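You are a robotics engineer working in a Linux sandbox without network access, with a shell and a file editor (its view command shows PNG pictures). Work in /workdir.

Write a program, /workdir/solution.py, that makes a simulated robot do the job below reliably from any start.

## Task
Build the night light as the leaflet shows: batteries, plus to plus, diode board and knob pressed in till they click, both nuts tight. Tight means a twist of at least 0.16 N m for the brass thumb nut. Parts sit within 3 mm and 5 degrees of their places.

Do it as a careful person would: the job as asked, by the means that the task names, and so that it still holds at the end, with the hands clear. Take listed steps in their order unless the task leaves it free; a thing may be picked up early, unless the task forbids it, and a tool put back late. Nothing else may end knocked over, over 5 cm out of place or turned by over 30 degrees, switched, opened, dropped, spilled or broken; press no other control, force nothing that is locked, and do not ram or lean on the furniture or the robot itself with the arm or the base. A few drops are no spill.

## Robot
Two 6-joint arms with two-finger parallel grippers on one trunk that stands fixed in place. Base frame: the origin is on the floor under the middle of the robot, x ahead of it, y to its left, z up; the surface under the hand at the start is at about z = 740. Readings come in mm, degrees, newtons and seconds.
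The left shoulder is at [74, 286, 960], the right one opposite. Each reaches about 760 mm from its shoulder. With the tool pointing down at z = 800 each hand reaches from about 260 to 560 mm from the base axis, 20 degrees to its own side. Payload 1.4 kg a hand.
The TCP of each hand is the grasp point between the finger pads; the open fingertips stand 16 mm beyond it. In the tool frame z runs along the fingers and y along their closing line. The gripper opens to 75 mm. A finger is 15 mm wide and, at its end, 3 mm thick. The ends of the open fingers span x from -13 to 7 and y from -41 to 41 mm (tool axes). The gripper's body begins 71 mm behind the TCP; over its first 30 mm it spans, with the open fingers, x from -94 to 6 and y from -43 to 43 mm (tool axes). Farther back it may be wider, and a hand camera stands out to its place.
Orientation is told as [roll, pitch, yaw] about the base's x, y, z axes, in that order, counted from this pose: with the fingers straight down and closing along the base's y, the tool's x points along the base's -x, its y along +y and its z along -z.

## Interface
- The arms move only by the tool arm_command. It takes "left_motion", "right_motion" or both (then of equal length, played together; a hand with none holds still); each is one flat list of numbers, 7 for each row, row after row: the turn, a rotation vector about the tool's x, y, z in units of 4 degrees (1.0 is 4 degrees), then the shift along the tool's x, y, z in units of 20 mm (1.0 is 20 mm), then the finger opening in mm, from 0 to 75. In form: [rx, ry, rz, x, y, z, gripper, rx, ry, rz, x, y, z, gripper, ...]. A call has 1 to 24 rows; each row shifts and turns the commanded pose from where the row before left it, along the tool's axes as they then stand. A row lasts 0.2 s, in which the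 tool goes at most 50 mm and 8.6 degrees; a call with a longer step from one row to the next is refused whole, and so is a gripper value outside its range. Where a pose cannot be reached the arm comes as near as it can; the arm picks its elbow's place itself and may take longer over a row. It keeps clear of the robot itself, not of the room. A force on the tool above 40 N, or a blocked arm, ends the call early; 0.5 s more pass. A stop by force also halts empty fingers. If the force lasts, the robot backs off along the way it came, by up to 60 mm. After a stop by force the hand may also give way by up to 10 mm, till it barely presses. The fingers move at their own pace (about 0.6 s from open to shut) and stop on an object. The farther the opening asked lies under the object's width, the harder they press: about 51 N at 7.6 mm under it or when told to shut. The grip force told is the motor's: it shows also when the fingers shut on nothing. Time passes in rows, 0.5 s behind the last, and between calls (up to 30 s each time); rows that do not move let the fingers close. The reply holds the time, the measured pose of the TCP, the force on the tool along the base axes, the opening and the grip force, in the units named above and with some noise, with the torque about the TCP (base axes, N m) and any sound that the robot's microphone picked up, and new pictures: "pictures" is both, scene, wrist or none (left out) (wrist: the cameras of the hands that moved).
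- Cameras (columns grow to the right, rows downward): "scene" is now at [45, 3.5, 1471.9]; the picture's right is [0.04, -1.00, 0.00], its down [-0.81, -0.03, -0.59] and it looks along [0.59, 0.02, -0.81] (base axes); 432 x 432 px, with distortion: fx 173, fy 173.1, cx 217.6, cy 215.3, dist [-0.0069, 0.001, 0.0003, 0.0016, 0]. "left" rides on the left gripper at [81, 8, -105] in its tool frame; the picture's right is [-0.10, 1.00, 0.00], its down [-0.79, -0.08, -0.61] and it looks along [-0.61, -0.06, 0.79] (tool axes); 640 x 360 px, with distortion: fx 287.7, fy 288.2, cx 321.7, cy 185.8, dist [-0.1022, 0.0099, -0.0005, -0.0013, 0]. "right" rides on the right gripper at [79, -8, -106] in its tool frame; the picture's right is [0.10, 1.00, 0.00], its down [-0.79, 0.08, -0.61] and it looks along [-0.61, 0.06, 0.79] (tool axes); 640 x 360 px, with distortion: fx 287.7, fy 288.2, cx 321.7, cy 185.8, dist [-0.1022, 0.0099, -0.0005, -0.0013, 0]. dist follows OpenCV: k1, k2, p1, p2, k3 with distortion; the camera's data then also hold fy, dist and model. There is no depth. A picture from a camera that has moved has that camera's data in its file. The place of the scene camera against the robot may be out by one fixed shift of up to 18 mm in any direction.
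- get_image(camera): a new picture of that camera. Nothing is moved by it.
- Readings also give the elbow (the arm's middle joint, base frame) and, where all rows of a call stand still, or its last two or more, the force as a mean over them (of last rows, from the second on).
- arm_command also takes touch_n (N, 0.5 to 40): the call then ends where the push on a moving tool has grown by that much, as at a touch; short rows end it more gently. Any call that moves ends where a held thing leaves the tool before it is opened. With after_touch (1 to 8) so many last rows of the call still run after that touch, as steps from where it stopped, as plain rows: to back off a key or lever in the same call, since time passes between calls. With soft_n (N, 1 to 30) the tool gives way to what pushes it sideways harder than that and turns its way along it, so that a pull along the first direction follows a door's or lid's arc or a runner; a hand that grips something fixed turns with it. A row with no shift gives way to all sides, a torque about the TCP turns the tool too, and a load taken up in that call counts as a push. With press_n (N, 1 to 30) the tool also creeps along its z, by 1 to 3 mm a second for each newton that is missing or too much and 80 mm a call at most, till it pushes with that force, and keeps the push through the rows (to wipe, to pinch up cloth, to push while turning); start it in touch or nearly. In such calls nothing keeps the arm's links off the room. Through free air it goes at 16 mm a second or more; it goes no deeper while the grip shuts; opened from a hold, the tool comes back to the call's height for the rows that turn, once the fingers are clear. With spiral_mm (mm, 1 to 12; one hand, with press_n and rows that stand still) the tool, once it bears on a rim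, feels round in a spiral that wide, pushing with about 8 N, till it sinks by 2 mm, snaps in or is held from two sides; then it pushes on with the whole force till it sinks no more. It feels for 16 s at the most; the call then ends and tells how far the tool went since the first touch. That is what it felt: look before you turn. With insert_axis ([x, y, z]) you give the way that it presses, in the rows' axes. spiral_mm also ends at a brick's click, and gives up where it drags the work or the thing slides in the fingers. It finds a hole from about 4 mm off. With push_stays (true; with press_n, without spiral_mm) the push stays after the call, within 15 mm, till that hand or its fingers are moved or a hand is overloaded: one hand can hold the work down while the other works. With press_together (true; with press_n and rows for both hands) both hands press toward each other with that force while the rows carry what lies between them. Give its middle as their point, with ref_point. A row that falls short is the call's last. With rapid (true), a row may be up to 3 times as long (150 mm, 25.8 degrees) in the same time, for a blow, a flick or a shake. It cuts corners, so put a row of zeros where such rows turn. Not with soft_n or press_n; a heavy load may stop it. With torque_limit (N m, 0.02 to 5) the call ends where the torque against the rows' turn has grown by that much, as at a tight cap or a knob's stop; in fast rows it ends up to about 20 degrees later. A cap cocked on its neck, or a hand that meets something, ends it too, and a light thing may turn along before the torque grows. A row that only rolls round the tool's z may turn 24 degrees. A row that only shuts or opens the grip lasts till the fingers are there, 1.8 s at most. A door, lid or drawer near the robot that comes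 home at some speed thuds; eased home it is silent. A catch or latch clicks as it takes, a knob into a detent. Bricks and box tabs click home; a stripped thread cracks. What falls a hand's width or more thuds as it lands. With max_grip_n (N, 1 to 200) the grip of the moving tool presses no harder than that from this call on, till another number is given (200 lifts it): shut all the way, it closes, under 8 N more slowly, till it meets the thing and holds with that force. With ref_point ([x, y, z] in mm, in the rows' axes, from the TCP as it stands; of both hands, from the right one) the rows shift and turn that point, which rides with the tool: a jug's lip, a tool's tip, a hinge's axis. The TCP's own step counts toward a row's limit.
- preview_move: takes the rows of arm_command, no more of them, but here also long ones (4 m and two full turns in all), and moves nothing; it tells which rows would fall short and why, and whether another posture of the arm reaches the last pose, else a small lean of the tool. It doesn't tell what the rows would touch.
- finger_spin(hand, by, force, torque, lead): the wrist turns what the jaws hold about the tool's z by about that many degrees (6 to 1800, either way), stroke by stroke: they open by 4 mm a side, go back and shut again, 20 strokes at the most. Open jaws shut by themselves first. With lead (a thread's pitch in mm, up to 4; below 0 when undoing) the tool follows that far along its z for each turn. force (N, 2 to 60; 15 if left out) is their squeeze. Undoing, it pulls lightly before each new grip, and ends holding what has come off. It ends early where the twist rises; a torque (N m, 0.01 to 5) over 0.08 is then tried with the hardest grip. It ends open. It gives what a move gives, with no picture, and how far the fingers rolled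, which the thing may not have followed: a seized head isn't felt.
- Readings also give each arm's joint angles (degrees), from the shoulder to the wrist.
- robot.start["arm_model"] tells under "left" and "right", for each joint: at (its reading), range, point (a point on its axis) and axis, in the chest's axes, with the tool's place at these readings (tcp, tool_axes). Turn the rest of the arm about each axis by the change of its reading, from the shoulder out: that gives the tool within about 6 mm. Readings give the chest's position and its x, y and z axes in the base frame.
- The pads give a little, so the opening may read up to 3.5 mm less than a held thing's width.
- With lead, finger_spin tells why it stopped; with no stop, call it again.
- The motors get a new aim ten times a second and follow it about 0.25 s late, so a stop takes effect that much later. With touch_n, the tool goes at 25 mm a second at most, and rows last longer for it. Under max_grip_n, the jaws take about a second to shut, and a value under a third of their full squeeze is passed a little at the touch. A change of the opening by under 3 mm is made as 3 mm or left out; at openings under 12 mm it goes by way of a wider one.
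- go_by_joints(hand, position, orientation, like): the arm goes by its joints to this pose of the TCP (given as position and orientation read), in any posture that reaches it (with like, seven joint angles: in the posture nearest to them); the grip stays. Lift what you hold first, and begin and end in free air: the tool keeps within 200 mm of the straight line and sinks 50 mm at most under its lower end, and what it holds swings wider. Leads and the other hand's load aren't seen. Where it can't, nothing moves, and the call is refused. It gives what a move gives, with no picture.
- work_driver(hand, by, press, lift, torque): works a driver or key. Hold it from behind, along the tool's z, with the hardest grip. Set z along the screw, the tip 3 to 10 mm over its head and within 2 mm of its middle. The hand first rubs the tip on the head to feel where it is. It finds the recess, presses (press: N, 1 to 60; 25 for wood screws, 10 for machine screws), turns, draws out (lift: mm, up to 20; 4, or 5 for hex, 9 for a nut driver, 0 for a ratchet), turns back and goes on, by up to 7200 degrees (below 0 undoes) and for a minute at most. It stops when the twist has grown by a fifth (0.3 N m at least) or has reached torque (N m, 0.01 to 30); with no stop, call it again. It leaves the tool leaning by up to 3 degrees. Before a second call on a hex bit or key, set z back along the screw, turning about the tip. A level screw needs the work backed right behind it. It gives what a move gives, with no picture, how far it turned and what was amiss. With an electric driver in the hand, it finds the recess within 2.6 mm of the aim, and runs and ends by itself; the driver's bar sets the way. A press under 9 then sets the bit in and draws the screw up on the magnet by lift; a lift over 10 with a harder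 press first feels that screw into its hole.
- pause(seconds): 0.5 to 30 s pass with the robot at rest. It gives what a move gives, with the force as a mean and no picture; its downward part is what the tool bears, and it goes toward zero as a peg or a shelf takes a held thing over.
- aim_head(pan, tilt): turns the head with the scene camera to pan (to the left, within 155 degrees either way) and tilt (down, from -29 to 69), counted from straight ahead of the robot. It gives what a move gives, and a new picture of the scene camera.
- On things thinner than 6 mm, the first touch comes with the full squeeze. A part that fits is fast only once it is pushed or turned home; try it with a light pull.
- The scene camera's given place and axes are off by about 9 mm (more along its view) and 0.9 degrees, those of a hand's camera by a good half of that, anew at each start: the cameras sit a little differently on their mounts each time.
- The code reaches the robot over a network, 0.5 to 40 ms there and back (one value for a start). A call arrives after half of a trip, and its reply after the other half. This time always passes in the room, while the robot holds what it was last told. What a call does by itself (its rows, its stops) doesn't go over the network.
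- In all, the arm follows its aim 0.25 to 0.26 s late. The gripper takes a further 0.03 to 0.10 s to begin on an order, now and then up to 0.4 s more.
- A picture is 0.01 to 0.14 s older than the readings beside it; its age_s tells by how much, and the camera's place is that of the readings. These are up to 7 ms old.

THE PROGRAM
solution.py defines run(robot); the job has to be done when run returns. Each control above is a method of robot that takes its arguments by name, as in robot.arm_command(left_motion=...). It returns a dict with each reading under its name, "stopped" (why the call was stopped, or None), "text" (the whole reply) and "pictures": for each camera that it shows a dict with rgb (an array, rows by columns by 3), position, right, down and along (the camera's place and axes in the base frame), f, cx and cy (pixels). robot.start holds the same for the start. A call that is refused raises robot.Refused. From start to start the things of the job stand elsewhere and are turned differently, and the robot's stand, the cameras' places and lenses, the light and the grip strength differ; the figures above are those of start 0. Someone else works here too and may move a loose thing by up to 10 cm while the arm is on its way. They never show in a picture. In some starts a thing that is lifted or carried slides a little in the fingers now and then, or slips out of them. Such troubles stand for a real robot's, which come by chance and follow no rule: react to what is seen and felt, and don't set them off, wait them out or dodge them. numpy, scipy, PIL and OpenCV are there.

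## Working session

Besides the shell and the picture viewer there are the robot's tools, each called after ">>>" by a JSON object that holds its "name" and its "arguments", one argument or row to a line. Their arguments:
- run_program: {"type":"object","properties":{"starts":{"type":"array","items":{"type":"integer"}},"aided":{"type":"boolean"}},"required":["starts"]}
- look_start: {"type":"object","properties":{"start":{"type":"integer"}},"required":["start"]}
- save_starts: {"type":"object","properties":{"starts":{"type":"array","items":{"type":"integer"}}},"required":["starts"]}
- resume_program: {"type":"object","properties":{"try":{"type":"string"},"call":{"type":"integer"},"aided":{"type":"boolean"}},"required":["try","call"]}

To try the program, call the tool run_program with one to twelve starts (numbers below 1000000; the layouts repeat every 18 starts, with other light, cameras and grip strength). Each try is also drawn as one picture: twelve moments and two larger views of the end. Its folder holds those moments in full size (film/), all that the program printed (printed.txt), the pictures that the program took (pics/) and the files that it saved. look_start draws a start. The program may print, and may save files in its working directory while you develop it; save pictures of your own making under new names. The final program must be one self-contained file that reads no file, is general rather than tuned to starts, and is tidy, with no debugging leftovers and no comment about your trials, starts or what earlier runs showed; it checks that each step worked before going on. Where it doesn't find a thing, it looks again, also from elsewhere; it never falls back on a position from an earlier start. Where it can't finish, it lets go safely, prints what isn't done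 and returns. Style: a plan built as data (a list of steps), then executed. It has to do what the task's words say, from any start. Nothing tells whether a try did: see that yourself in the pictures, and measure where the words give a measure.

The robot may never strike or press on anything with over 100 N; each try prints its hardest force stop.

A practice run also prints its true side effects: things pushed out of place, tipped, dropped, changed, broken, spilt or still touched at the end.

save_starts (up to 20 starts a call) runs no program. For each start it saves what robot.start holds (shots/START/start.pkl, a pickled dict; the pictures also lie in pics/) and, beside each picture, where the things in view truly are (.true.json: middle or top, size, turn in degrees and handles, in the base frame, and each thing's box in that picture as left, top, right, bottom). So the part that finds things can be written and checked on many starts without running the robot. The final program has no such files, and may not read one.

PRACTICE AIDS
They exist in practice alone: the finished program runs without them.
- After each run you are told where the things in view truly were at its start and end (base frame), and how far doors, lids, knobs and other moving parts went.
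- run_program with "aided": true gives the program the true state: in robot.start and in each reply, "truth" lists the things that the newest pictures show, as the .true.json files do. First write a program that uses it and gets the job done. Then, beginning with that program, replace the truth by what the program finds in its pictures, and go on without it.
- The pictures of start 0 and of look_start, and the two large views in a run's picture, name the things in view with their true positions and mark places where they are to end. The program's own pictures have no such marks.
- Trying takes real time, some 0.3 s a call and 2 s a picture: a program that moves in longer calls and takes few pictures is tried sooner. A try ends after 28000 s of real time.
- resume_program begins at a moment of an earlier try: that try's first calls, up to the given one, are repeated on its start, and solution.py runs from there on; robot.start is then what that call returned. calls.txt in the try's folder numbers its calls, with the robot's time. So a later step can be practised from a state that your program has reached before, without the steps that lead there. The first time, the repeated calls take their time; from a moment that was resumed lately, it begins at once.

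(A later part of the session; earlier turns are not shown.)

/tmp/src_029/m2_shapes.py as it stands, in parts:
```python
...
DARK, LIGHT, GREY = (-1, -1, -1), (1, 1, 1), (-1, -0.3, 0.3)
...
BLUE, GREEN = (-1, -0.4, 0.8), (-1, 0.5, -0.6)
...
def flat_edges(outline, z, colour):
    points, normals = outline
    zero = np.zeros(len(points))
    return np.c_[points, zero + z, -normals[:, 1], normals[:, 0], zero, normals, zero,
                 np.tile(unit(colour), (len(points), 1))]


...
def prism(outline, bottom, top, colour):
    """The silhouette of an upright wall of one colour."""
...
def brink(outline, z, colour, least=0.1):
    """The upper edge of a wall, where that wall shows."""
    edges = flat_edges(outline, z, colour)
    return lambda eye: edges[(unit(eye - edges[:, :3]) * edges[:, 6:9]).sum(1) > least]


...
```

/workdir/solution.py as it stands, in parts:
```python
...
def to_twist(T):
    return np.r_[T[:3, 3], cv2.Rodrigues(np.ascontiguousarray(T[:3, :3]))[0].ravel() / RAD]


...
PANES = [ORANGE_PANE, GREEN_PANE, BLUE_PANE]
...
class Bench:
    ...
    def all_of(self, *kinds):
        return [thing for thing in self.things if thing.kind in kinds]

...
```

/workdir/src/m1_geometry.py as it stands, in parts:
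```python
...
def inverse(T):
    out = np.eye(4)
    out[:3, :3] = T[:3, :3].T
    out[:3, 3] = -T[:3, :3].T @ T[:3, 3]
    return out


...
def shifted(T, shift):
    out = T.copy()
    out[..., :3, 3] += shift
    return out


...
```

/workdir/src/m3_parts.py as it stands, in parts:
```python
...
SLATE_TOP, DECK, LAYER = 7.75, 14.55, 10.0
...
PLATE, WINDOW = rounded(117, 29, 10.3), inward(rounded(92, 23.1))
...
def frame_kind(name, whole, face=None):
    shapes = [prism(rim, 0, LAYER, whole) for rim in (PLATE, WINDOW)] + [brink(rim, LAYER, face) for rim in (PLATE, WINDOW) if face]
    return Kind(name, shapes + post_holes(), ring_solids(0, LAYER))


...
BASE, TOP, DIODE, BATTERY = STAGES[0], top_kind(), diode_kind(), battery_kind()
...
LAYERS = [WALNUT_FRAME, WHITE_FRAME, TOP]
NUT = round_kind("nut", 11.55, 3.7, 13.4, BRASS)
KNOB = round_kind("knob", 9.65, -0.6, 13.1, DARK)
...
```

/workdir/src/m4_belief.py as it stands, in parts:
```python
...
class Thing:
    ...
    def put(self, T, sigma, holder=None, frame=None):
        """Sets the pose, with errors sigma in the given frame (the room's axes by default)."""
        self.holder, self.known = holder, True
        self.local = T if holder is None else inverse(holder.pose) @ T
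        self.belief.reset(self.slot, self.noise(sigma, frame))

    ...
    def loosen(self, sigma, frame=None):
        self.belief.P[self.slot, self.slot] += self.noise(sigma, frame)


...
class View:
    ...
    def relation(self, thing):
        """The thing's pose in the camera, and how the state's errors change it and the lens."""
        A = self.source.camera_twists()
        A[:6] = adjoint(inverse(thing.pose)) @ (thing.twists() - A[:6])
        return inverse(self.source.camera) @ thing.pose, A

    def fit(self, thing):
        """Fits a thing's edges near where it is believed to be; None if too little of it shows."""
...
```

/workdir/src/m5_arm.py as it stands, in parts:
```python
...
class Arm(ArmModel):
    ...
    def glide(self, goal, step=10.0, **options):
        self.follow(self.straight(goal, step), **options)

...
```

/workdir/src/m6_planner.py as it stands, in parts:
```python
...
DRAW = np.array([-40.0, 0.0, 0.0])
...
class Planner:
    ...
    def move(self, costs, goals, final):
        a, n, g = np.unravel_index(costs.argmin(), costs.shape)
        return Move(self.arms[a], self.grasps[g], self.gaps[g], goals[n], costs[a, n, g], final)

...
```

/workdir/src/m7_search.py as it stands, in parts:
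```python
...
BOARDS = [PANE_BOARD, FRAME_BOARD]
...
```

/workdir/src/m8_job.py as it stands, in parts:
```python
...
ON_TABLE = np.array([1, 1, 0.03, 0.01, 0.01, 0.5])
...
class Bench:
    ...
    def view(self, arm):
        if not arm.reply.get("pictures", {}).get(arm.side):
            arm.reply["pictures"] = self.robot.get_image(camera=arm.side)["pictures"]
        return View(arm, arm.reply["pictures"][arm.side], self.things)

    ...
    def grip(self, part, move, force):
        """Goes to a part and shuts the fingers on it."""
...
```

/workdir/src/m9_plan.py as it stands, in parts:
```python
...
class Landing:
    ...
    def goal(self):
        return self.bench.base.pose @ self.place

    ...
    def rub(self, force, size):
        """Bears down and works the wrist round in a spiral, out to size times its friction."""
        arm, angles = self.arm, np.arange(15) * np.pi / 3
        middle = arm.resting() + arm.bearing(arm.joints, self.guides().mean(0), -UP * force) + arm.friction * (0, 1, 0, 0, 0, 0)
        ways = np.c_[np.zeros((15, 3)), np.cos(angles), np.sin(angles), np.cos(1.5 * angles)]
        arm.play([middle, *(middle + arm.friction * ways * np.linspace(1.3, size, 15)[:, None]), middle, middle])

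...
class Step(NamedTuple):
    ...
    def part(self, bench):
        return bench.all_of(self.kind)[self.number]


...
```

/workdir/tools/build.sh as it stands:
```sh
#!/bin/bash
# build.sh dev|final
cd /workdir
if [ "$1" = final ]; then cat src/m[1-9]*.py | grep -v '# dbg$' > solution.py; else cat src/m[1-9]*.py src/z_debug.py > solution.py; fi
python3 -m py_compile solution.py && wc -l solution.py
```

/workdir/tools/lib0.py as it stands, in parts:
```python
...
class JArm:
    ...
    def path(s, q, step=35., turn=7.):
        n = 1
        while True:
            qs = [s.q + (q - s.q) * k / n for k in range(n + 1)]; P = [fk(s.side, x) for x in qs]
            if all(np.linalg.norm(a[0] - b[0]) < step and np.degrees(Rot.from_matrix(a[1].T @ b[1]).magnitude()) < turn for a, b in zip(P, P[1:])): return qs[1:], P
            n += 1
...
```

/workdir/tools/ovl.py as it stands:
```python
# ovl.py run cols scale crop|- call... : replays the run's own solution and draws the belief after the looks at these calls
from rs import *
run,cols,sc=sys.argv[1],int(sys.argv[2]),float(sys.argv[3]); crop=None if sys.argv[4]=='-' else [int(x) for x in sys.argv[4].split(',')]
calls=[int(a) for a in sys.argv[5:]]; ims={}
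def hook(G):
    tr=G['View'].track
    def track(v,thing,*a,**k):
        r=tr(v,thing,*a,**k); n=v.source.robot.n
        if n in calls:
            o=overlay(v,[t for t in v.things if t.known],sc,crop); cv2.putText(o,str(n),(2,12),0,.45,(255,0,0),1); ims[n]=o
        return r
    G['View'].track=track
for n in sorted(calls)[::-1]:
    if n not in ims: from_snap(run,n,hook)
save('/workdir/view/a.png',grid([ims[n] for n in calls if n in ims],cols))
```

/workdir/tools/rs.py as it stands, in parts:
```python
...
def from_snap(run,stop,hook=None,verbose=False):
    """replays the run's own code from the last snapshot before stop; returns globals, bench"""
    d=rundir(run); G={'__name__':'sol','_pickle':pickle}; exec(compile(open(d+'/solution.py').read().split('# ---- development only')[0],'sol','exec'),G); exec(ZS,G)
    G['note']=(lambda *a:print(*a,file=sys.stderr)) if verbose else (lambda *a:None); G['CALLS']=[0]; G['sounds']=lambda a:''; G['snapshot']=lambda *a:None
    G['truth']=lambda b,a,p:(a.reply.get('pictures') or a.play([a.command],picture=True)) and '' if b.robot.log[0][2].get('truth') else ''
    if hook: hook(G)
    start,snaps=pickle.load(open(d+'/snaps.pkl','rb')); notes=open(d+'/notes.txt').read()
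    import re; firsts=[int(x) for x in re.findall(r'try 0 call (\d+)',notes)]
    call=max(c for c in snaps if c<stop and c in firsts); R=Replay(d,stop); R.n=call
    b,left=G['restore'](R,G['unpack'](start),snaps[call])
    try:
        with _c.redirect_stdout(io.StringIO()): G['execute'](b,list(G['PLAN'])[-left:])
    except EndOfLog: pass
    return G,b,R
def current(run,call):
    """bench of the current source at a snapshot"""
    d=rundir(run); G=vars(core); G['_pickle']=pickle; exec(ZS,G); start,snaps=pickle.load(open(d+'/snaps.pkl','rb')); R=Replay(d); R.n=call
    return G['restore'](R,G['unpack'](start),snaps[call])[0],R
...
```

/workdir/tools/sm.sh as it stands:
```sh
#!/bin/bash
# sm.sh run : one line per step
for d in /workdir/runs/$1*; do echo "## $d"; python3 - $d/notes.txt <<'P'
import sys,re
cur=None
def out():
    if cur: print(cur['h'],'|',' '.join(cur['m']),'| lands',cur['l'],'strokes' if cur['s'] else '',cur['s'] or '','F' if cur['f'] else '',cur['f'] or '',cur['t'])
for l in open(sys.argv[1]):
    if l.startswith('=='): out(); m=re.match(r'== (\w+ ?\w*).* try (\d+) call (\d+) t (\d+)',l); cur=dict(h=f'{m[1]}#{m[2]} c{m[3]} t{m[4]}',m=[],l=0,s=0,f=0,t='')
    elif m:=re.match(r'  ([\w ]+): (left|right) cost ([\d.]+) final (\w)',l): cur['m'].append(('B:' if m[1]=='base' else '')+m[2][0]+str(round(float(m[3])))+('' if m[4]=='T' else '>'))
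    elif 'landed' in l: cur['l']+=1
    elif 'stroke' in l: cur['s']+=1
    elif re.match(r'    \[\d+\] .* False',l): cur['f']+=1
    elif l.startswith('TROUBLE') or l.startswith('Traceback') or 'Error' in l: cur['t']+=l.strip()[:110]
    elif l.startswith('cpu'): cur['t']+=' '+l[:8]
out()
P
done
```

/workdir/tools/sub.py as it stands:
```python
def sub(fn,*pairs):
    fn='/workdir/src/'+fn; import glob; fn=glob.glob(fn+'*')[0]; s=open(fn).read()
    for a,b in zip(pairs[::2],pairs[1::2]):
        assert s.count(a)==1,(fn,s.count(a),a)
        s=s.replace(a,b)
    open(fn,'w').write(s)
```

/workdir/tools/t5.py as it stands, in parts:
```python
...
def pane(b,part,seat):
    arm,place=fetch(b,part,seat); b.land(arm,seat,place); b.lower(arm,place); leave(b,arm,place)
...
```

View /workdir/view/a.png

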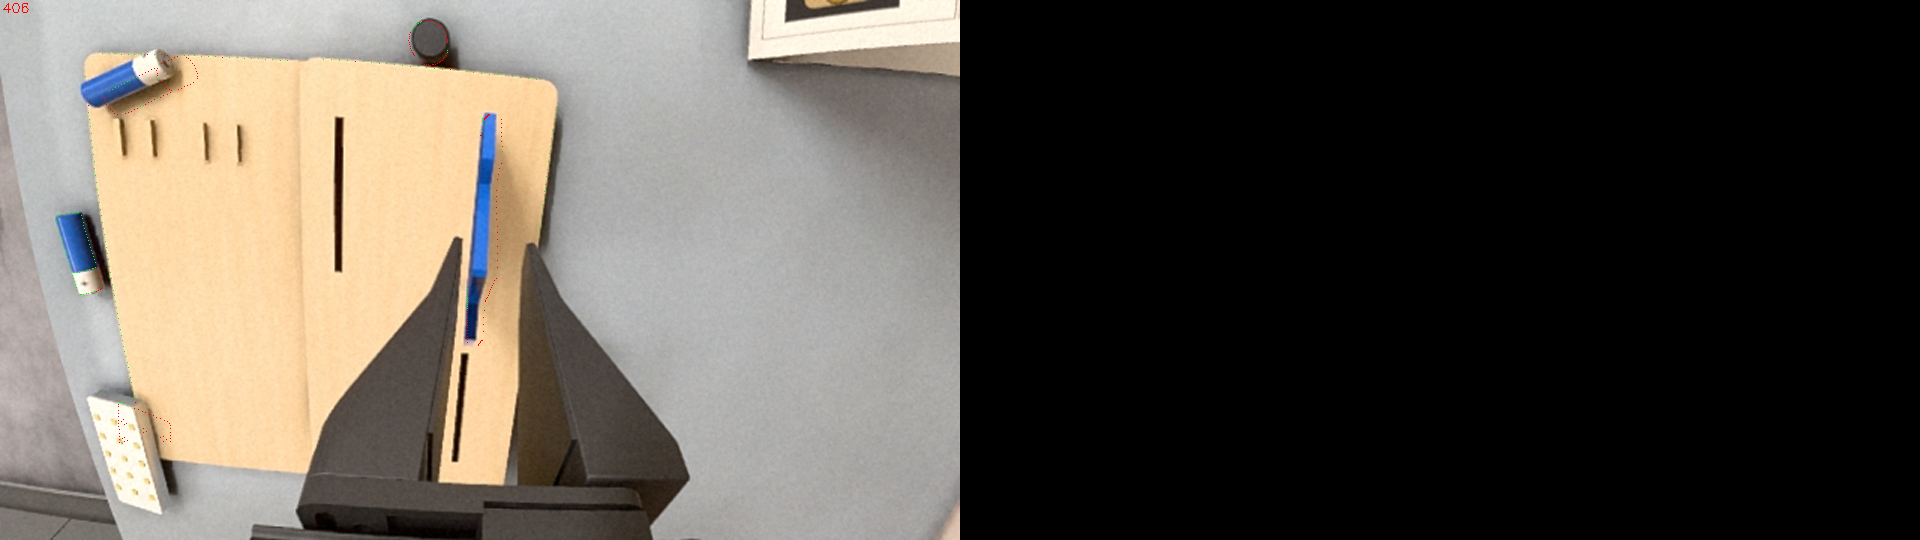

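```bash
cd /workdir && python3 - <<'E'
s=open('tools/rs.py').read()
s=s.replace("exec(ZS,G)\n    G['note']","exec(ZS,G)\n    for l in open(d+'/solution.py'):\n        if l.startswith('PLAN[:]'): exec(l,G)\n    G['note']")
open('tools/rs.py','w').write(s)
E
cat > /tmp/a.py <<'E'
import sys; sys.path.insert(0,'/workdir/tools')
from rs import *
for c in (88,189,234,403,406):
    b,R=current('031_start24',c)
    print(c,to_twist(b.board.pose),[to_twist(p.local) for p in b.all_of(*PANES) if p.holder is b.board])
E
python3 /tmp/a.py; python3 tools/ovl.py 031_start24 2 1.5 - 62 75 82 88
```

```text
88 [ 503.96 -294.42  739.99   -0.03   -0.02  -90.04] [array([-66.07,  20.13,   5.87,   0.35,   0.04,   0.13]), array([62.  , 95.13,  6.01, -0.3 ,  0.1 ,  0.03]), array([-65.97,  95.02,   6.19,  -0.14,  -0.08,  -0.01])]
189 [ 503.86 -294.42  740.     -0.04   -0.02  -90.  ] [array([-66.05,  20.13,   5.87,   0.34,   0.03,   0.12]), array([62.01, 95.12,  6.01, -0.32,  0.09,  0.01]), array([-65.97,  95.03,   6.18,  -0.16,  -0.09,  -0.01])]
234 [ 503.77 -294.42  739.99   -0.03   -0.02  -90.  ] [array([61.98, 95.12,  6.01, -0.32,  0.12,  0.01]), array([-65.96,  95.05,   6.18,  -0.13,  -0.08,  -0.03])]
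403 [ 485.74 -294.63  740.01   -0.02   -0.01  -91.89] [array([-65.98,  94.98,   6.19,  -0.05,  -0.07,  -0.04])]
406 [ 486.01 -294.46  740.02   -0.02   -0.02  -91.86] [array([-65.98,  94.97,   6.19,  -0.05,  -0.06,  -0.04])]
```

View /workdir/view/a.png

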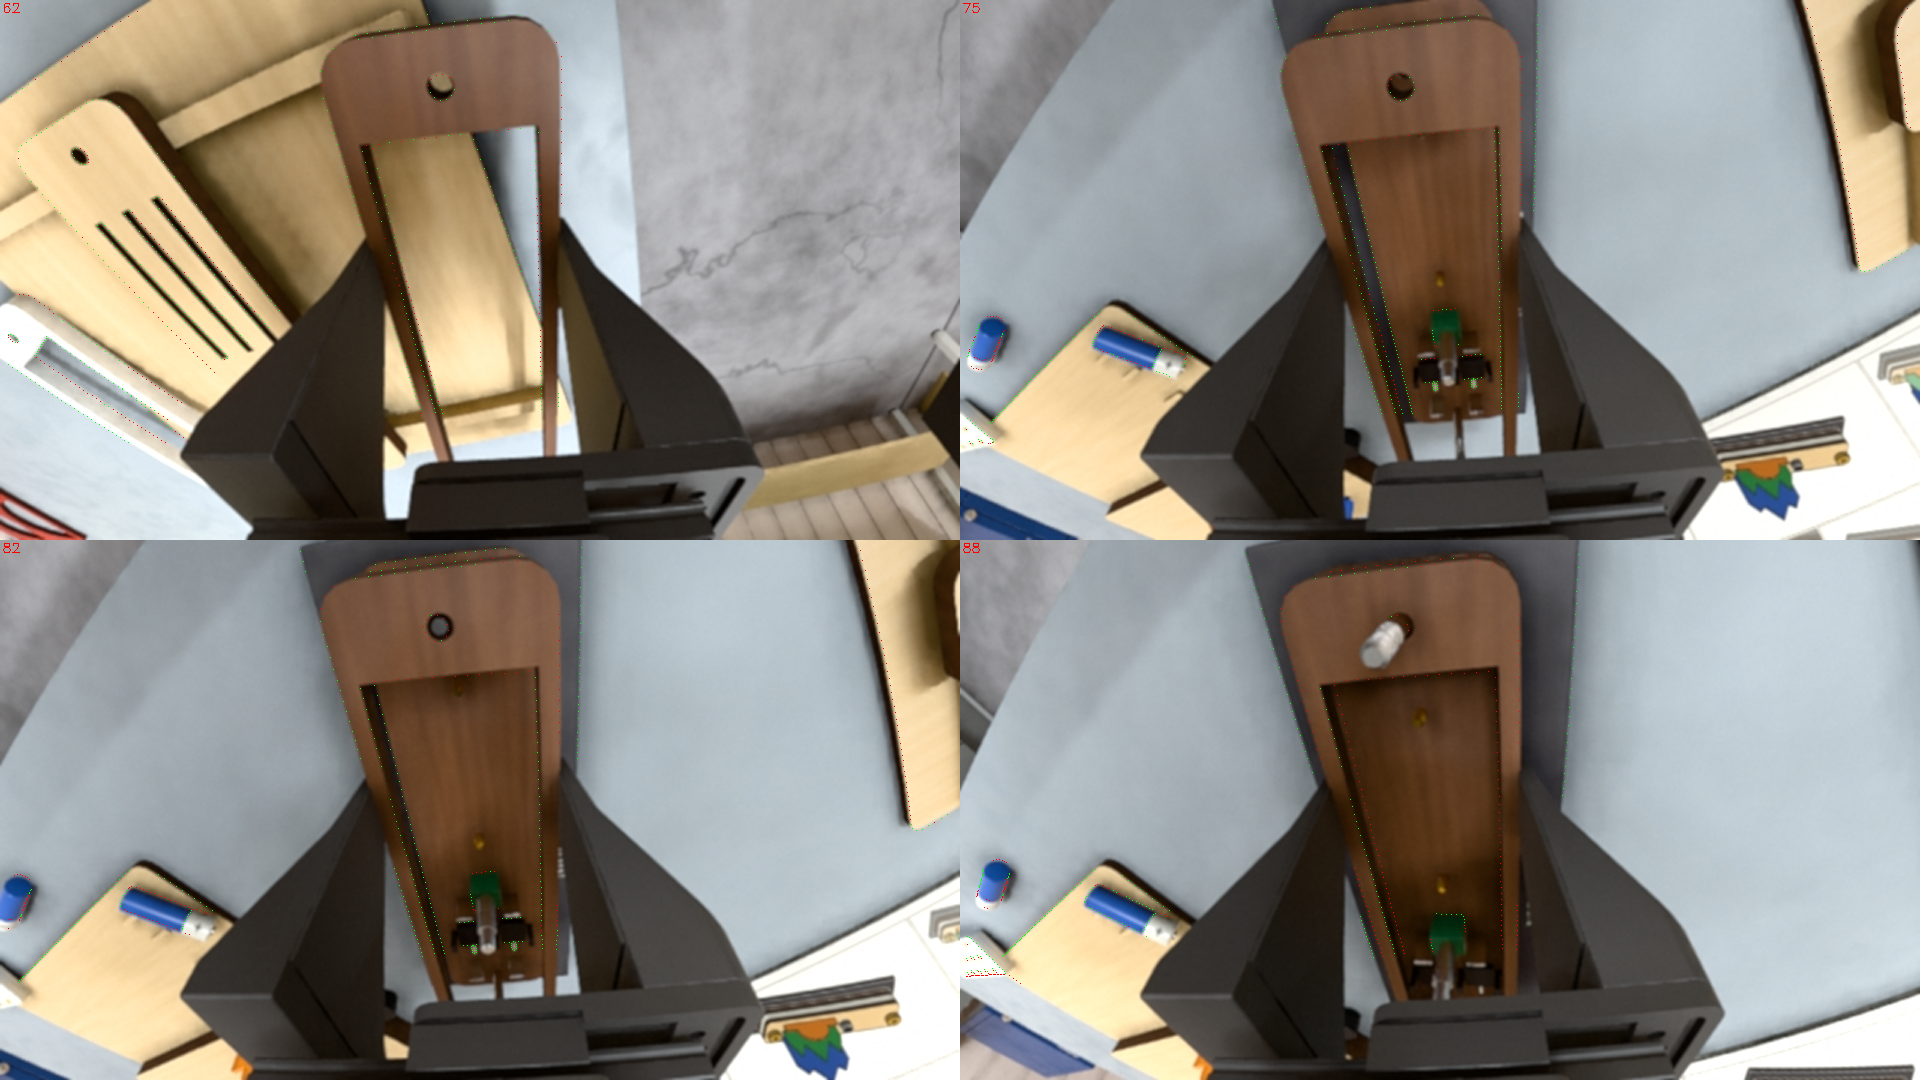

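```bash
cd /workdir && cat > /tmp/p13.py <<'E'
import sys; sys.path.insert(0,'/workdir/tools')
from sub import sub
sub('m2','''def prism(outline, bottom, top, colour):
    """The silhouette of an upright wall of one colour."""
    low, high = flat_edges(outline, bottom, colour), flat_edges(outline, top, colour)
''','''def prism(outline, bottom, top, colour, top_colour=None):
    """The silhouette of an upright wall."""
    low, high = flat_edges(outline, bottom, colour), flat_edges(outline, top, top_colour or colour)
''','''BLUE, GREEN = (-1, -0.4, 0.8), (-1, 0.5, -0.6)''','''BLUE, GREEN, RUSSET = (-1, -0.4, 0.8), (-1, 0.5, -0.6), (0.8, -1, -0.3)''')
sub('m3','''def frame_kind(name, whole, face=None):
    shapes = [prism(rim, 0, LAYER, whole) for rim in (PLATE, WINDOW)] + [brink(rim, LAYER, face) for rim in (PLATE, WINDOW) if face]
''','''def frame_kind(name, wall, face=None):
    shapes = [prism(rim, 0, LAYER, wall, face) for rim in (PLATE, WINDOW)] + [brink(rim, LAYER, LIGHT) for rim in (PLATE, WINDOW) if face]
''','frame_kind("walnut frame", DARK, LIGHT)','frame_kind("walnut frame", DARK, RUSSET)')
E
cat > tools/h1.py <<'E'
# h1.py run first last : in-hand fits of the current models at all slip scales, in the run's own replay
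from rs import *
run,a0,a1=sys.argv[1],int(sys.argv[2]),int(sys.argv[3])
def hook(G):
    tr=G['View'].track
    def track(v,thing,slip=None,frame=None,*a,**k):
        arm=v.source; n=arm.robot.n
        if a0<=n<=a1 and thing.name!='fingers' and thing.name!='base' and slip is not None:
            old=thing.kind; line=f'{n} {thing.name[:5]} {"held" if thing is arm.load else "    "}'
            for kind in (old,[x for x in (*LAYERS,*PANES,DIODE,BATTERY,NUT,KNOB,*BOARDS) if x.name==old.name][0]):
                thing.kind=kind; P=arm.belief.P.copy(); line+=' ||'
                for sc in (0,.25,1):
                    if sc: thing.loosen(np.multiply(slip,sc),frame)
                    f=v.fit(thing); arm.belief.P[:]=P
                    if f: d=to_twist(inverse(v.relation(thing)[0])@f.relative); line+=f' {f.share:.2f}/{f.count}/{f.surprise:.1f} d{np.linalg.norm(d[:3]):.1f},{np.linalg.norm(d[3:]):.1f}'
            thing.kind=old; print(line,file=sys.stderr)
        return tr(v,thing,slip,frame,*a,**k)
    G['View'].track=track
from_snap(run,a1,hook)
E
python3 /tmp/p13.py; python3 tools/h1.py 031_start24 57 123; tools/sm.sh 030 | grep -i "waln\|white\|##"
```

```text
## /workdir/runs/030_start24
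walnut frame#0 c156 t291 | l1 | lands 1     
white frame#0 c190 t352 | l3 | lands 1     
## /workdir/runs/030_start32
walnut frame#0 c415 t603 | l1 | lands 9   F 3 TROUBLE call 614: the walnut frame does not find its way into its place
walnut frame#1 c614 t900 | l1 | lands 1   F 1 
white frame#0 c659 t970 | l1 | lands 1   F 1 57 walnu      || 0.84/263/1.2 d1.4,0.3 0.85/278/0.8 d1.3,0.7 0.84/280/0.3 d1.3,1.0 || 0.86/267/1.2 d1.4,0.3 0.86/282/0.8 d1.2,0.7 0.85/282/0.3 d1.2,1.0
58 walnu      || 0.89/267/0.7 d0.2,0.1 0.87/276/0.7 d0.2,0.7 0.86/276/0.2 d0.2,0.9 || 0.90/270/0.7 d0.2,0.1 0.87/278/0.7 d0.2,0.8 0.87/278/0.2 d0.2,1.0
62 walnu held || 0.84/202/1.4 d0.9,1.5 0.82/198/1.1 d0.9,1.5 0.81/197/0.6 d0.9,1.7 || 0.83/202/1.4 d0.9,1.5 0.82/200/1.0 d0.9,1.5 0.82/199/0.6 d0.9,1.7
64 walnu held || 0.83/205/1.1 d0.3,0.3 0.83/207/0.6 d0.3,0.5 0.82/207/0.3 d0.3,0.6 || 0.89/221/1.4 d0.3,0.3 0.89/222/0.6 d0.3,0.5 0.89/222/0.3 d0.3,0.6
66 walnu held || 0.83/205/1.1 d0.3,0.2 0.82/203/0.5 d0.3,0.3 0.82/205/0.2 d0.3,0.4 || 0.89/220/1.2 d0.3,0.3 0.89/220/0.6 d0.3,0.4 0.88/220/0.2 d0.3,0.5
70 walnu held || 0.77/191/1.1 d0.3,0.2 0.76/188/0.5 d0.3,0.3 0.76/190/0.2 d0.3,0.4 || 0.84/207/1.2 d0.3,0.2 0.84/207/0.5 d0.3,0.3 0.83/207/0.2 d0.3,0.4
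73 walnu held || 0.83/207/1.1 d0.3,0.2 0.83/206/0.5 d0.3,0.3 0.82/206/0.2 d0.3,0.4 || 0.90/223/1.2 d0.3,0.3 0.90/222/0.6 d0.3,0.4 0.89/222/0.2 d0.3,0.5
75 walnu held || 0.81/200/1.1 d0.3,0.2 0.80/199/0.5 d0.3,0.3 0.80/200/0.2 d0.3,0.4 || 0.87/215/1.2 d0.3,0.2 0.87/216/0.5 d0.3,0.3 0.87/216/0.2 d0.3,0.4
82 walnu held || 0.65/152/1.3 d0.2,0.6 0.59/112/2.9 d0.4,2.7 0.80/186/2.9 d1.7,8.4 || 0.72/166/1.5 d0.2,0.7 0.67/126/3.1 d0.4,2.9 0.73/164/2.9 d2.3,8.2
88 walnu held || 0.28/51/1.7 d0.3,1.2 0.28/61/5.2 d8.8,6.7 0.51/88/9.5 d11.9,9.5 || 0.41/75/2.0 d0.1,1.2 0.63/140/5.9 d1.4,5.6 0.65/159/3.0 d0.9,8.6
91 walnu held || 0.56/110/5.0 d1.6,2.1 0.78/175/5.2 d2.9,5.5 0.91/235/2.9 d3.3,8.6 || 0.63/122/5.3 d1.7,2.2 0.76/165/5.0 d3.0,5.4 0.93/238/2.9 d3.4,8.6
96 walnu      || 0.93/296/0.6 d0.3,0.1 0.93/296/0.6 d0.3,0.1 0.94/298/0.7 d0.3,0.2 || 0.95/300/0.6 d0.3,0.1 0.95/300/0.6 d0.3,0.1 0.95/300/0.6 d0.3,0.2
98 walnu      || 0.94/287/1.2 d0.7,0.3 0.94/286/0.4 d0.7,0.3 0.94/285/0.2 d0.7,0.4 || 0.97/296/1.0 d0.7,0.2 0.98/293/0.5 d0.8,0.3 0.98/288/0.3 d0.9,0.4
99 walnu      || 0.90/250/1.0 d1.0,0.1 0.92/267/0.8 d1.0,0.6 0.92/272/0.4 d1.1,1.0 || 0.98/274/1.2 d1.0,0.2 0.99/284/0.8 d1.1,0.6 0.99/288/0.3 d1.1,0.8
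105 walnu held || 0.91/159/0.8 d1.1,0.5 0.91/159/0.6 d1.1,0.5 0.91/159/0.3 d1.1,0.5 || 0.98/170/0.8 d0.9,0.5 0.99/171/0.6 d0.9,0.5 0.99/171/0.3 d1.0,0.5
107 walnu held || 0.90/160/0.9 d0.6,0.4 0.90/162/0.3 d0.9,0.6 0.90/163/0.2 d0.9,0.6 || 0.91/162/1.0 d0.7,0.3 0.91/162/0.4 d0.9,0.4 0.91/163/0.2 d0.9,0.5
109 walnu held || 0.89/159/0.9 d0.6,0.4 0.89/158/0.3 d0.8,0.6 0.89/159/0.2 d0.9,0.7 || 0.90/159/1.1 d0.7,0.4 0.89/158/0.2 d0.9,0.5 0.89/158/0.1 d0.9,0.5
115 walnu held || 0.85/152/1.0 d0.7,0.4 0.86/155/0.4 d1.0,0.7 0.86/156/0.2 d1.1,0.7 || 0.87/155/1.1 d0.8,0.4 0.86/156/0.3 d1.0,0.6 0.86/156/0.2 d1.1,0.6
118 walnu held || 0.71/121/0.7 d0.1,0.2 0.69/110/0.5 d0.1,0.4 0.63/104/3.4 d11.9,9.2 || 0.75/128/0.6 d0.1,0.2 0.73/117/0.5 d0.1,0.4 0.72/113/0.3 d0.3,0.9
121 walnu held || 0.53/90/1.5 d0.2,0.2 0.53/85/1.1 d1.0,0.5 0.39/64/3.6 d10.1,4.8 || 0.62/104/1.7 d0.3,0.2 0.60/111/1.1 d1.1,0.9 0.60/117/0.5 d3.1,2.6
```

```bash
cd /workdir && cat > /tmp/p14.py <<'E'
import sys; sys.path.insert(0,'/workdir/tools')
from sub import sub
sub('m8','''            seen = view.track(part, least=0.45, only_slips=not screened)
''','''            seen = view.track(part, None if screened else (0.2, 4, 0.2, 2, 0.1, 0.5), part.pose, 0.45, not screened)
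''','''        arm = move.arm
        self.grip(pane, move, 20)
        arm.glide(move.goal @ move.grasp.square, step=4, learn=False)
        self.board.put(shifted(self.board.pose, move.goal[:3, 3] - pane.position), ON_TABLE * 3)
''','''        arm = move.arm
        self.grip(pane, move, 20)
        start, wanted = arm.pose, DRAW - self.drawn
        arm.glide(shifted(start, wanted), step=4, learn=False)
        lag = wanted - (arm.pose - start)[:3, 3]
        arm.glide(shifted(start, wanted + lag * (0.8, 0, 0)), step=4, learn=False)
        drawn = (arm.pose - start)[:3, 3] * (1, 0, 0)
        self.drawn += drawn
        self.board.put(shifted(self.board.pose, drawn), ON_TABLE * 3)
''','''        self.fitted, self.homes, self.tried = set(), {}, {thing: [] for thing in self.things}
''','''        self.fitted, self.homes, self.tried = set(), {}, {thing: [] for thing in self.things}
        self.drawn = np.zeros(3)
''')
sub('m9','''            self.rub(3, 2.4)
''','''            self.rub(3, 3.0 if self.part.kind in PANES else 2.4)
''')
E
python3 /tmp/p14.py; tools/build.sh dev
```

```text
2444 solution.py
```

>>> {"name": "run_program", "arguments": {
  "starts": [31,38,45,107,40,43,36,48],
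  "aided": true
}}

```text
start 31: the program ran to its end; ended at 1161 s after 690 calls; force stops 0; side effects: none; picture: runs/032_start31/film.png
truly, at the start (base frame, mm): night light base middle [453.0, -36.0, 769.0], turned -67.0 degrees; walnut frame middle [423.0, 274.0, 761.0], turned -83.0 degrees; white acrylic frame middle [602.0, 296.0, 761.0], turned -83.0 degrees; slotted top plate middle [505.0, 363.0, 760.0], turned 88.0 degrees; orange acrylic pane middle [523.0, -279.0, 775.0], turned -90.0 degrees; green acrylic pane middle [598.0, -407.0, 793.0], turned -90.0 degrees; blue acrylic pane middle [598.0, -279.0, 810.0], turned -90.0 degrees; diode board middle [347.0, -395.0, 749.0], turned -116.0 degrees; dimmer knob middle [487.0, -311.0, 753.0], turned 95.0 degrees; blue battery middle [448.0, -223.0, 753.0], turned -141.0 degrees; blue battery middle [384.0, -287.0, 753.0], turned 163.0 degrees; brass thumb nut middle [647.0, -409.0, 747.0], turned -84.0 degrees; brass thumb nut middle [475.0, -435.0, 753.0], turned -126.0 degrees; frame parts board middle [512.0, 285.0, 748.0], turned -83.0 degrees; pane parts board middle [503.0, -345.0, 750.0], turned -90.0 degrees
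truly, at the end (base frame, mm): night light base middle [456.0, -38.0, 769.0], turned -67.0 degrees; walnut frame middle [455.0, -38.0, 763.0], turned -67.0 degrees; white acrylic frame middle [456.0, -37.0, 773.0], turned 113.0 degrees; slotted top plate middle [455.0, -38.0, 783.0], turned -67.0 degrees; orange acrylic pane middle [456.0, -81.0, 799.0], turned -67.0 degrees; green acrylic pane middle [471.0, -74.0, 817.0], turned -67.0 degrees; blue acrylic pane middle [486.0, -68.0, 834.0], turned -67.0 degrees; dimmer knob middle [446.0, -16.0, 797.0], turned 27.0 degrees; brass thumb nut middle [415.0, 58.0, 795.0], turned -79.0 degrees; brass thumb nut middle [496.0, -133.0, 795.0], turned 93.0 degrees; pane parts board middle [464.0, -342.0, 750.0], turned -92.0 degrees; frame parts board middle [512.0, 285.0, 748.0], turned -83.0 degrees
white frame: the white frame has been moved
white frame: the left arm does not reach that far
first nut: the right arm has stopped short: stopped in row 5 (right hand): the held thing left the tool; the commanded pose is now the measured one
The night light is built.

start 38: the program ran to its end; ended at 606 s after 266 calls; force stops 0; side effects: none; picture: runs/032_start38/film.png
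truly, at the start (base frame, mm): night light base middle [347.0, 91.0, 769.0], turned -137.0 degrees; walnut frame middle [213.0, 494.0, 755.0], turned -83.0 degrees; white acrylic frame middle [435.0, 442.0, 758.0], turned -72.0 degrees; slotted top plate middle [327.0, 400.0, 761.0], turned -89.0 degrees; orange acrylic pane middle [373.0, -179.0, 775.0], turned -90.0 degrees; green acrylic pane middle [448.0, -307.0, 793.0], turned -90.0 degrees; blue acrylic pane middle [448.0, -179.0, 810.0], turned -90.0 degrees; diode board middle [217.0, -297.0, 750.0], turned -7.0 degrees; dimmer knob middle [218.0, -151.0, 751.0], turned -57.0 degrees; blue battery middle [244.0, -203.0, 753.0], turned 160.0 degrees; blue battery middle [273.0, -70.0, 747.0], turned 2.0 degrees; brass thumb nut middle [514.0, -279.0, 747.0], turned 73.0 degrees; brass thumb nut middle [331.0, -281.0, 753.0], turned -62.0 degrees; pane parts board middle [353.0, -245.0, 750.0], turned -90.0 degrees; frame parts board middle [327.0, 400.0, 748.0], turned -89.0 degrees; night light leaflet middle [659.0, 34.0, 873.0], turned -92.0 degrees
truly, at the end (base frame, mm): night light base middle [350.0, 49.0, 769.0], turned 120.0 degrees; walnut frame middle [213.0, 494.0, 755.0], turned -83.0 degrees; white acrylic frame middle [435.0, 442.0, 758.0], turned -72.0 degrees; slotted top plate middle [327.0, 400.0, 761.0], turned -89.0 degrees; orange acrylic pane middle [373.0, -179.0, 775.0], turned -90.0 degrees; green acrylic pane middle [448.0, -307.0, 793.0], turned -90.0 degrees; blue acrylic pane middle [448.0, -179.0, 810.0], turned -90.0 degrees; diode board middle [330.0, 84.0, 763.0], turned -60.0 degrees; dimmer knob middle [218.0, -151.0, 751.0], turned -57.0 degrees; blue battery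 middle [390.0, 1.0, 769.0], turned 120.0 degrees; blue battery middle [370.0, -10.0, 769.0], turned 120.0 degrees; brass thumb nut middle [514.0, -279.0, 747.0], turned 73.0 degrees; brass thumb nut middle [331.0, -281.0, 753.0], turned -63.0 degrees; frame parts board middle [327.0, 400.0, 748.0], turned -89.0 degrees; pane parts board middle [353.0, -245.0, 750.0], turned -90.0 degrees
walnut frame: no arm can take the walnut frame to its place
walnut frame: no arm can take the walnut frame to its place
walnut frame: no arm can take the walnut frame to its place
walnut frame: no arm can take the walnut frame to its place
walnut frame: no arm can take the walnut frame to its place
walnut frame: no arm can take the walnut frame to its place
walnut frame: no arm can take the walnut frame to its place
Not done: walnut frame; white frame; top plate; first nut; second nut; knob; orange pane; green pane; blue pane

start 45: the program ran to its end; ended at 1174 s after 728 calls; force stops 0; side effects: none; picture: runs/032_start45/film.png
truly, at the start (base frame, mm): night light base middle [392.0, 24.0, 769.0], turned -111.0 degrees; walnut frame middle [383.0, 331.0, 761.0], turned -89.0 degrees; white acrylic frame middle [585.0, 403.0, 756.0], turned 81.0 degrees; slotted top plate middle [473.0, 333.0, 761.0], turned -89.0 degrees; orange acrylic pane middle [473.0, -229.0, 775.0], turned -90.0 degrees; green acrylic pane middle [548.0, -357.0, 793.0], turned -90.0 degrees; blue acrylic pane middle [548.0, -229.0, 810.0], turned -90.0 degrees; diode board middle [342.0, -410.0, 751.0], turned -25.0 degrees; dimmer knob middle [426.0, -150.0, 750.0], turned 168.0 degrees; blue battery middle [340.0, -188.0, 753.0], turned -173.0 degrees; blue battery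 middle [361.0, -259.0, 753.0], turned 47.0 degrees; brass thumb nut middle [290.0, -311.0, 747.0], turned 103.0 degrees; brass thumb nut middle [613.0, -347.0, 747.0], turned -133.0 degrees; pane parts board middle [453.0, -295.0, 750.0], turned -90.0 degrees; frame parts board middle [473.0, 333.0, 748.0], turned -89.0 degrees; night light leaflet middle [731.0, -55.0, 873.0], turned -81.0 degrees
truly, at the end (base frame, mm): night light base middle [393.0, 24.0, 769.0], turned -111.0 degrees; walnut frame middle [392.0, 23.0, 763.0], turned -111.0 degrees; white acrylic frame middle [393.0, 24.0, 773.0], turned -111.0 degrees; slotted top plate middle [392.0, 24.0, 783.0], turned -111.0 degrees; orange acrylic pane middle [363.0, -8.0, 799.0], turned -111.0 degrees; green acrylic pane middle [378.0, -14.0, 817.0], turned -111.0 degrees; blue acrylic pane middle [393.0, -19.0, 834.0], turned -111.0 degrees; dimmer knob middle [401.0, 46.0, 797.0], turned -3.0 degrees; brass thumb nut middle [355.0, -74.0, 795.0], turned 173.0 degrees; brass thumb nut middle [430.0, 121.0, 795.0], turned 51.0 degrees; pane parts board middle [416.0, -299.0, 750.0], turned -88.0 degrees; frame parts board middle [473.0, 333.0, 748.0], turned -89.0 degrees
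white frame: the white frame is not where it was
The night light is built.

start 107: the program ran to its end; ended at 1696 s after 1124 calls; force stops 0; side effects: none; picture: runs/032_start107/film.png
truly, at the start (base frame, mm): night light base middle [366.0, -11.0, 769.0], turned 167.0 degrees; walnut frame middle [306.0, 451.0, 755.0], turned -86.0 degrees; white acrylic frame middle [503.0, 332.0, 761.0], turned -97.0 degrees; slotted top plate middle [414.0, 343.0, 761.0], turned -97.0 degrees; orange acrylic pane middle [432.0, -261.0, 775.0], turned -87.0 degrees; green acrylic pane middle [514.0, -385.0, 793.0], turned -87.0 degrees; blue acrylic pane middle [507.0, -257.0, 810.0], turned -87.0 degrees; diode board middle [329.0, -362.0, 751.0], turned 81.0 degrees; dimmer knob middle [336.0, -151.0, 747.0], turned -100.0 degrees; blue battery middle [399.0, -223.0, 753.0], turned 101.0 degrees; blue battery middle [269.0, -157.0, 747.0], turned -148.0 degrees; brass thumb nut middle [233.0, -311.0, 747.0], turned 168.0 degrees; brass thumb nut middle [244.0, -435.0, 747.0], turned 56.0 degrees; pane parts board middle [416.0, -328.0, 750.0], turned -87.0 degrees; frame parts board middle [414.0, 343.0, 748.0], turned -97.0 degrees
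truly, at the end (base frame, mm): night light base middle [380.0, -19.0, 769.0], turned 116.0 degrees; walnut frame middle [380.0, -19.0, 763.0], turned 116.0 degrees; white acrylic frame middle [380.0, -18.0, 773.0], turned -64.0 degrees; slotted top plate middle [380.0, -19.0, 783.0], turned 116.0 degrees; orange acrylic pane middle [377.0, 24.0, 799.0], turned 116.0 degrees; blue acrylic pane middle [348.0, 10.0, 834.0], turned 116.0 degrees; diode board middle [363.0, 17.0, 763.0], turned 116.0 degrees; dimmer knob middle [391.0, -40.0, 797.0], turned 74.0 degrees; brass thumb nut middle [335.0, 75.0, 795.0], turned 12.0 degrees; brass thumb nut middle [426.0, -112.0, 795.0], turned -130.0 degrees; frame parts board middle [414.0, 343.0, 748.0], turned -97.0 degrees; pane parts board middle [416.0, -328.0, 750.0], turned -87.0 degrees
second nut: the right arm has stopped short: out of reach
second nut: the right arm has stopped short: out of reach
second nut: the right arm has stopped short: out of reach
orange pane: the orange pane does not find its way into its place
The night light is built.

start 40: the program ran to its end; ended at 1868 s after 1330 calls; force stops 0; side effects: none; picture: runs/032_start40/film.png
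truly, at the start (base frame, mm): night light base middle [412.0, 143.0, 769.0], turned 155.0 degrees; walnut frame middle [326.0, 485.0, 760.0], turned -93.0 degrees; white acrylic frame middle [550.0, 528.0, 755.0], turned -84.0 degrees; slotted top plate middle [433.0, 468.0, 761.0], turned -93.0 degrees; orange acrylic pane middle [458.0, -134.0, 775.0], turned -84.0 degrees; green acrylic pane middle [547.0, -253.0, 793.0], turned -84.0 degrees; blue acrylic pane middle [533.0, -126.0, 810.0], turned -84.0 degrees; diode board middle [353.0, -315.0, 751.0], turned 92.0 degrees; dimmer knob middle [331.0, -175.0, 753.0], turned -175.0 degrees; blue battery middle [419.0, -190.0, 753.0], turned 91.0 degrees; blue battery middle [337.0, -123.0, 753.0], turned -84.0 degrees; brass thumb nut middle [357.0, -225.0, 753.0], turned -141.0 degrees; brass thumb nut middle [414.0, -263.0, 753.0], turned -62.0 degrees; frame parts board middle [433.0, 468.0, 748.0], turned -93.0 degrees; pane parts board middle [446.0, -202.0, 750.0], turned -84.0 degrees; night light leaflet middle [753.0, 93.0, 873.0], turned -87.0 degrees
truly, at the end (base frame, mm): night light base middle [327.0, 75.0, 769.0], turned 90.0 degrees; walnut frame middle [327.0, 75.0, 763.0], turned 90.0 degrees; white acrylic frame middle [328.0, 75.0, 773.0], turned -90.0 degrees; slotted top plate middle [327.0, 75.0, 783.0], turned 90.0 degrees; blue acrylic pane middle [312.0, 115.0, 834.0], turned 90.0 degrees; diode board middle [327.0, 115.0, 763.0], turned 90.0 degrees; dimmer knob middle [327.0, 51.0, 797.0], turned 35.0 degrees; brass thumb nut middle [327.0, -29.0, 795.0], turned -16.0 degrees; brass thumb nut middle [327.0, 179.0, 795.0], turned 117.0 degrees; frame parts board middle [433.0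, 468.0, 748.0], turned -93.0 degrees; pane parts board middle [446.0, -202.0, 750.0], turned -84.0 degrees
first battery, plus to plus: the fingers have not closed on the battery
first battery, plus to plus: the fingers have not closed on the battery
white frame: the white frame does not lie where it was put
knob: the knob is not where it was
The night light is built.

start 43: the program ran to its end; ended at 1428 s after 940 calls; force stops 0; side effects: none; picture: runs/032_start43/film.png
truly, at the start (base frame, mm): night light base middle [472.0, 153.0, 769.0], turned 131.0 degrees; walnut frame middle [421.0, 585.0, 761.0], turned -94.0 degrees; white acrylic frame middle [633.0, 550.0, 755.0], turned -73.0 degrees; slotted top plate middle [518.0, 489.0, 761.0], turned -90.0 degrees; orange acrylic pane middle [523.0, -79.0, 775.0], turned -90.0 degrees; green acrylic pane middle [598.0, -207.0, 793.0], turned -90.0 degrees; blue acrylic pane middle [598.0, -79.0, 810.0], turned -90.0 degrees; diode board middle [460.0, -226.0, 751.0], turned 116.0 degrees; dimmer knob middle [463.0, -22.0, 753.0], turned 88.0 degrees; blue battery middle [377.0, -25.0, 753.0], turned 155.0 degrees; blue battery middle [393.0, -116.0, 753.0], turned 156.0 degrees; brass thumb nut middle [344.0, -286.0, 747.0], turned -102.0 degrees; brass thumb nut middle [334.0, -165.0, 747.0], turned -50.0 degrees; frame parts board middle [518.0, 489.0, 748.0], turned -90.0 degrees; pane parts board middle [503.0, -145.0, 750.0], turned -90.0 degrees
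truly, at the end (base frame, mm): night light base middle [423.0, 178.0, 769.0], turned -91.0 degrees; walnut frame middle [422.0, 179.0, 763.0], turned -91.0 degrees; white acrylic frame middle [423.0, 179.0, 773.0], turned -91.0 degrees; slotted top plate middle [423.0, 179.0, 783.0], turned -91.0 degrees; orange acrylic pane middle [406.0, 139.0, 799.0], turned -92.0 degrees; green acrylic pane middle [422.0, 139.0, 817.0], turned -91.0 degrees; blue acrylic pane middle [438.0, 138.0, 834.0], turned -91.0 degrees; diode board middle [422.0, 138.0, 763.0], turned -91.0 degrees; dimmer knob middle [423.0, 202.0, 797.0], turned -2.0 degrees; brass thumb nut middle [425.0, 282.0, 795.0], turned -28.0 degrees; brass thumb nut middle [420.0, 75.0, 795.0], turned 103.0 degrees; frame parts board middle [507.0, 485.0, 748.0], turned -89.0 degrees; pane parts board middle [468.0, -142.0, 750.0], turned -94.0 degrees
first battery, plus to plus: the left arm has stopped short: stopped in row 12 (left hand): the held thing left the tool; the commanded pose is now the measured one
second battery, plus to plus: the left arm has stopped short: stopped in row 11 (left hand): the held thing left the tool; the commanded pose is now the measured one
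top plate: the top plate has left the hand
first nut: no arm can take the base to its place
first nut: the nut does not find its way into its place
The night light is built.

start 36: the program ran to its end; ended at 3274 s after 2757 calls; force stops 0; side effects: none; picture: runs/032_start36/film.png
truly, at the start (base frame, mm): night light base middle [466.0, 14.0, 769.0], turned 51.0 degrees; walnut frame middle [386.0, 297.0, 761.0], turned 121.0 degrees; white acrylic frame middle [588.0, 418.0, 754.0], turned 116.0 degrees; slotted top plate middle [487.0, 338.0, 761.0], turned -76.0 degrees; orange acrylic pane middle [523.0, -229.0, 775.0], turned -90.0 degrees; green acrylic pane middle [598.0, -357.0, 793.0], turned -90.0 degrees; blue acrylic pane middle [598.0, -229.0, 810.0], turned -90.0 degrees; diode board middle [339.0, -364.0, 745.0], turned -78.0 degrees; dimmer knob middle [375.0, -150.0, 747.0], turned -57.0 degrees; blue battery middle [439.0, -167.0, 753.0], turned 103.0 degrees; blue battery middle [456.0, -270.0, 753.0], turned 18.0 degrees; brass thumb nut middle [664.0, -342.0, 747.0], turned 71.0 degrees; brass thumb nut middle [449.0, -429.0, 753.0], turned -174.0 degrees; pane parts board middle [503.0, -295.0, 750.0], turned -90.0 degrees; frame parts board middle [487.0, 338.0, 748.0], turned -76.0 degrees; night light leaflet middle [769.0, -62.0, 873.0], turned -86.0 degrees
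truly, at the end (base frame, mm): night light base middle [396.0, 1.0, 769.0], turned -90.0 degrees; walnut frame middle [396.0, 2.0, 763.0], turned 90.0 degrees; white acrylic frame middle [396.0, 1.0, 773.0], turned -90.0 degrees; slotted top plate middle [396.0, 2.0, 783.0], turned -90.0 degrees; orange acrylic pane middle [380.0, -38.0, 799.0], turned -90.0 degrees; green acrylic pane middle [396.0, -38.0, 817.0], turned -90.0 degrees; blue acrylic pane middle [567.0, -232.0, 817.0], turned -92.0 degrees; dimmer knob middle [396.0, 25.0, 797.0], turned -56.0 degrees; brass thumb nut middle [395.0, 105.0, 795.0], turned 82.0 degrees; brass thumb nut middle [397.0, -103.0, 795.0], turned -89.0 degrees; frame parts board middle [487.0, 338.0, 748.0], turned -76.0 degrees; pane parts board middle [469.0, -291.0, 750.0], turned -92.0 degrees
blue pane: the blue pane does not find its way into its place
blue pane: the blue pane does not find its way into its place
blue pane: the blue pane does not find its way into its place
blue pane: the blue pane does not find its way into its place
blue pane: the blue pane does not find its way into its place
blue pane: the blue pane does not find its way into its place
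blue pane: the blue pane does not find its way into its place
Not done: blue pane

start 48: the program ran to its end; ended at 963 s after 393 calls; force stops 0; side effects: none; picture: runs/032_start48/film.png
truly, at the start (base frame, mm): night light base middle [349.0, 76.0, 769.0], turned 172.0 degrees; walnut frame middle [288.0, 472.0, 756.0], turned -68.0 degrees; white acrylic frame middle [503.0, 440.0, 761.0], turned -89.0 degrees; slotted top plate middle [413.0, 421.0, 761.0], turned -85.0 degrees; orange acrylic pane middle [423.0, -129.0, 775.0], turned -90.0 degrees; green acrylic pane middle [498.0, -257.0, 793.0], turned -90.0 degrees; blue acrylic pane middle [498.0, -129.0, 810.0], turned -90.0 degrees; diode board middle [303.0, -335.0, 750.0], turned -113.0 degrees; dimmer knob middle [387.0, -115.0, 753.0], turned 19.0 degrees; blue battery middle [353.0, -105.0, 753.0], turned -90.0 degrees; blue battery middle [297.0, -49.0, 751.0], turned 89.0 degrees; brass thumb nut middle [546.0, -315.0, 747.0], turned -101.0 degrees; brass thumb nut middle [234.0, -216.0, 747.0], turned -68.0 degrees; frame parts board middle [413.0, 421.0, 748.0], turned -85.0 degrees; night light leaflet middle [663.0, 45.0, 873.0], turned -87.0 degrees; pane parts board middle [403.0, -195.0, 750.0], turned -90.0 degrees
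truly, at the end (base frame, mm): night light base middle [388.0, 101.0, 769.0], turned -120.0 degrees; walnut frame middle [288.0, 472.0, 756.0], turned -68.0 degrees; white acrylic frame middle [503.0, 440.0, 761.0], turned -89.0 degrees; slotted top plate middle [413.0, 421.0, 761.0], turned -85.0 degrees; orange acrylic pane middle [423.0, -128.0, 775.0], turned -90.0 degrees; green acrylic pane middle [498.0, -257.0, 793.0], turned -90.0 degrees; blue acrylic pane middle [498.0, -129.0, 810.0], turned -90.0 degrees; diode board middle [374.0, 65.0, 769.0], turned 58.0 degrees; dimmer knob middle [387.0, -115.0, 753.0], turned 19.0 degrees; blue battery middle [429.0, 149.0, 769.0], turned -120.0 degrees; blue battery middle [409.0, 160.0, 769.0], turned -120.0 degrees; brass thumb nut middle [546.0, -315.0, 747.0], turned -101.0 degrees; brass thumb nut middle [234.0, -216.0, 747.0], turned -68.0 degrees; frame parts board middle [413.0, 421.0, 748.0], turned -85.0 degrees; pane parts board middle [403.0, -195.0, 750.0], turned -90.0 degrees
diode board: the right arm has stopped short: stopped in row 19 (right hand): the held thing left the tool; the commanded pose is now the measured one
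diode board: the right arm has stopped short: stopped in row 22 (right hand): the held thing left the tool; the commanded pose is now the measured one
diode board: the diode board is nowhere to be seen
Not done: diode board; walnut frame; white frame; top plate; first nut; second nut; knob; orange pane; green pane; blue pane
```

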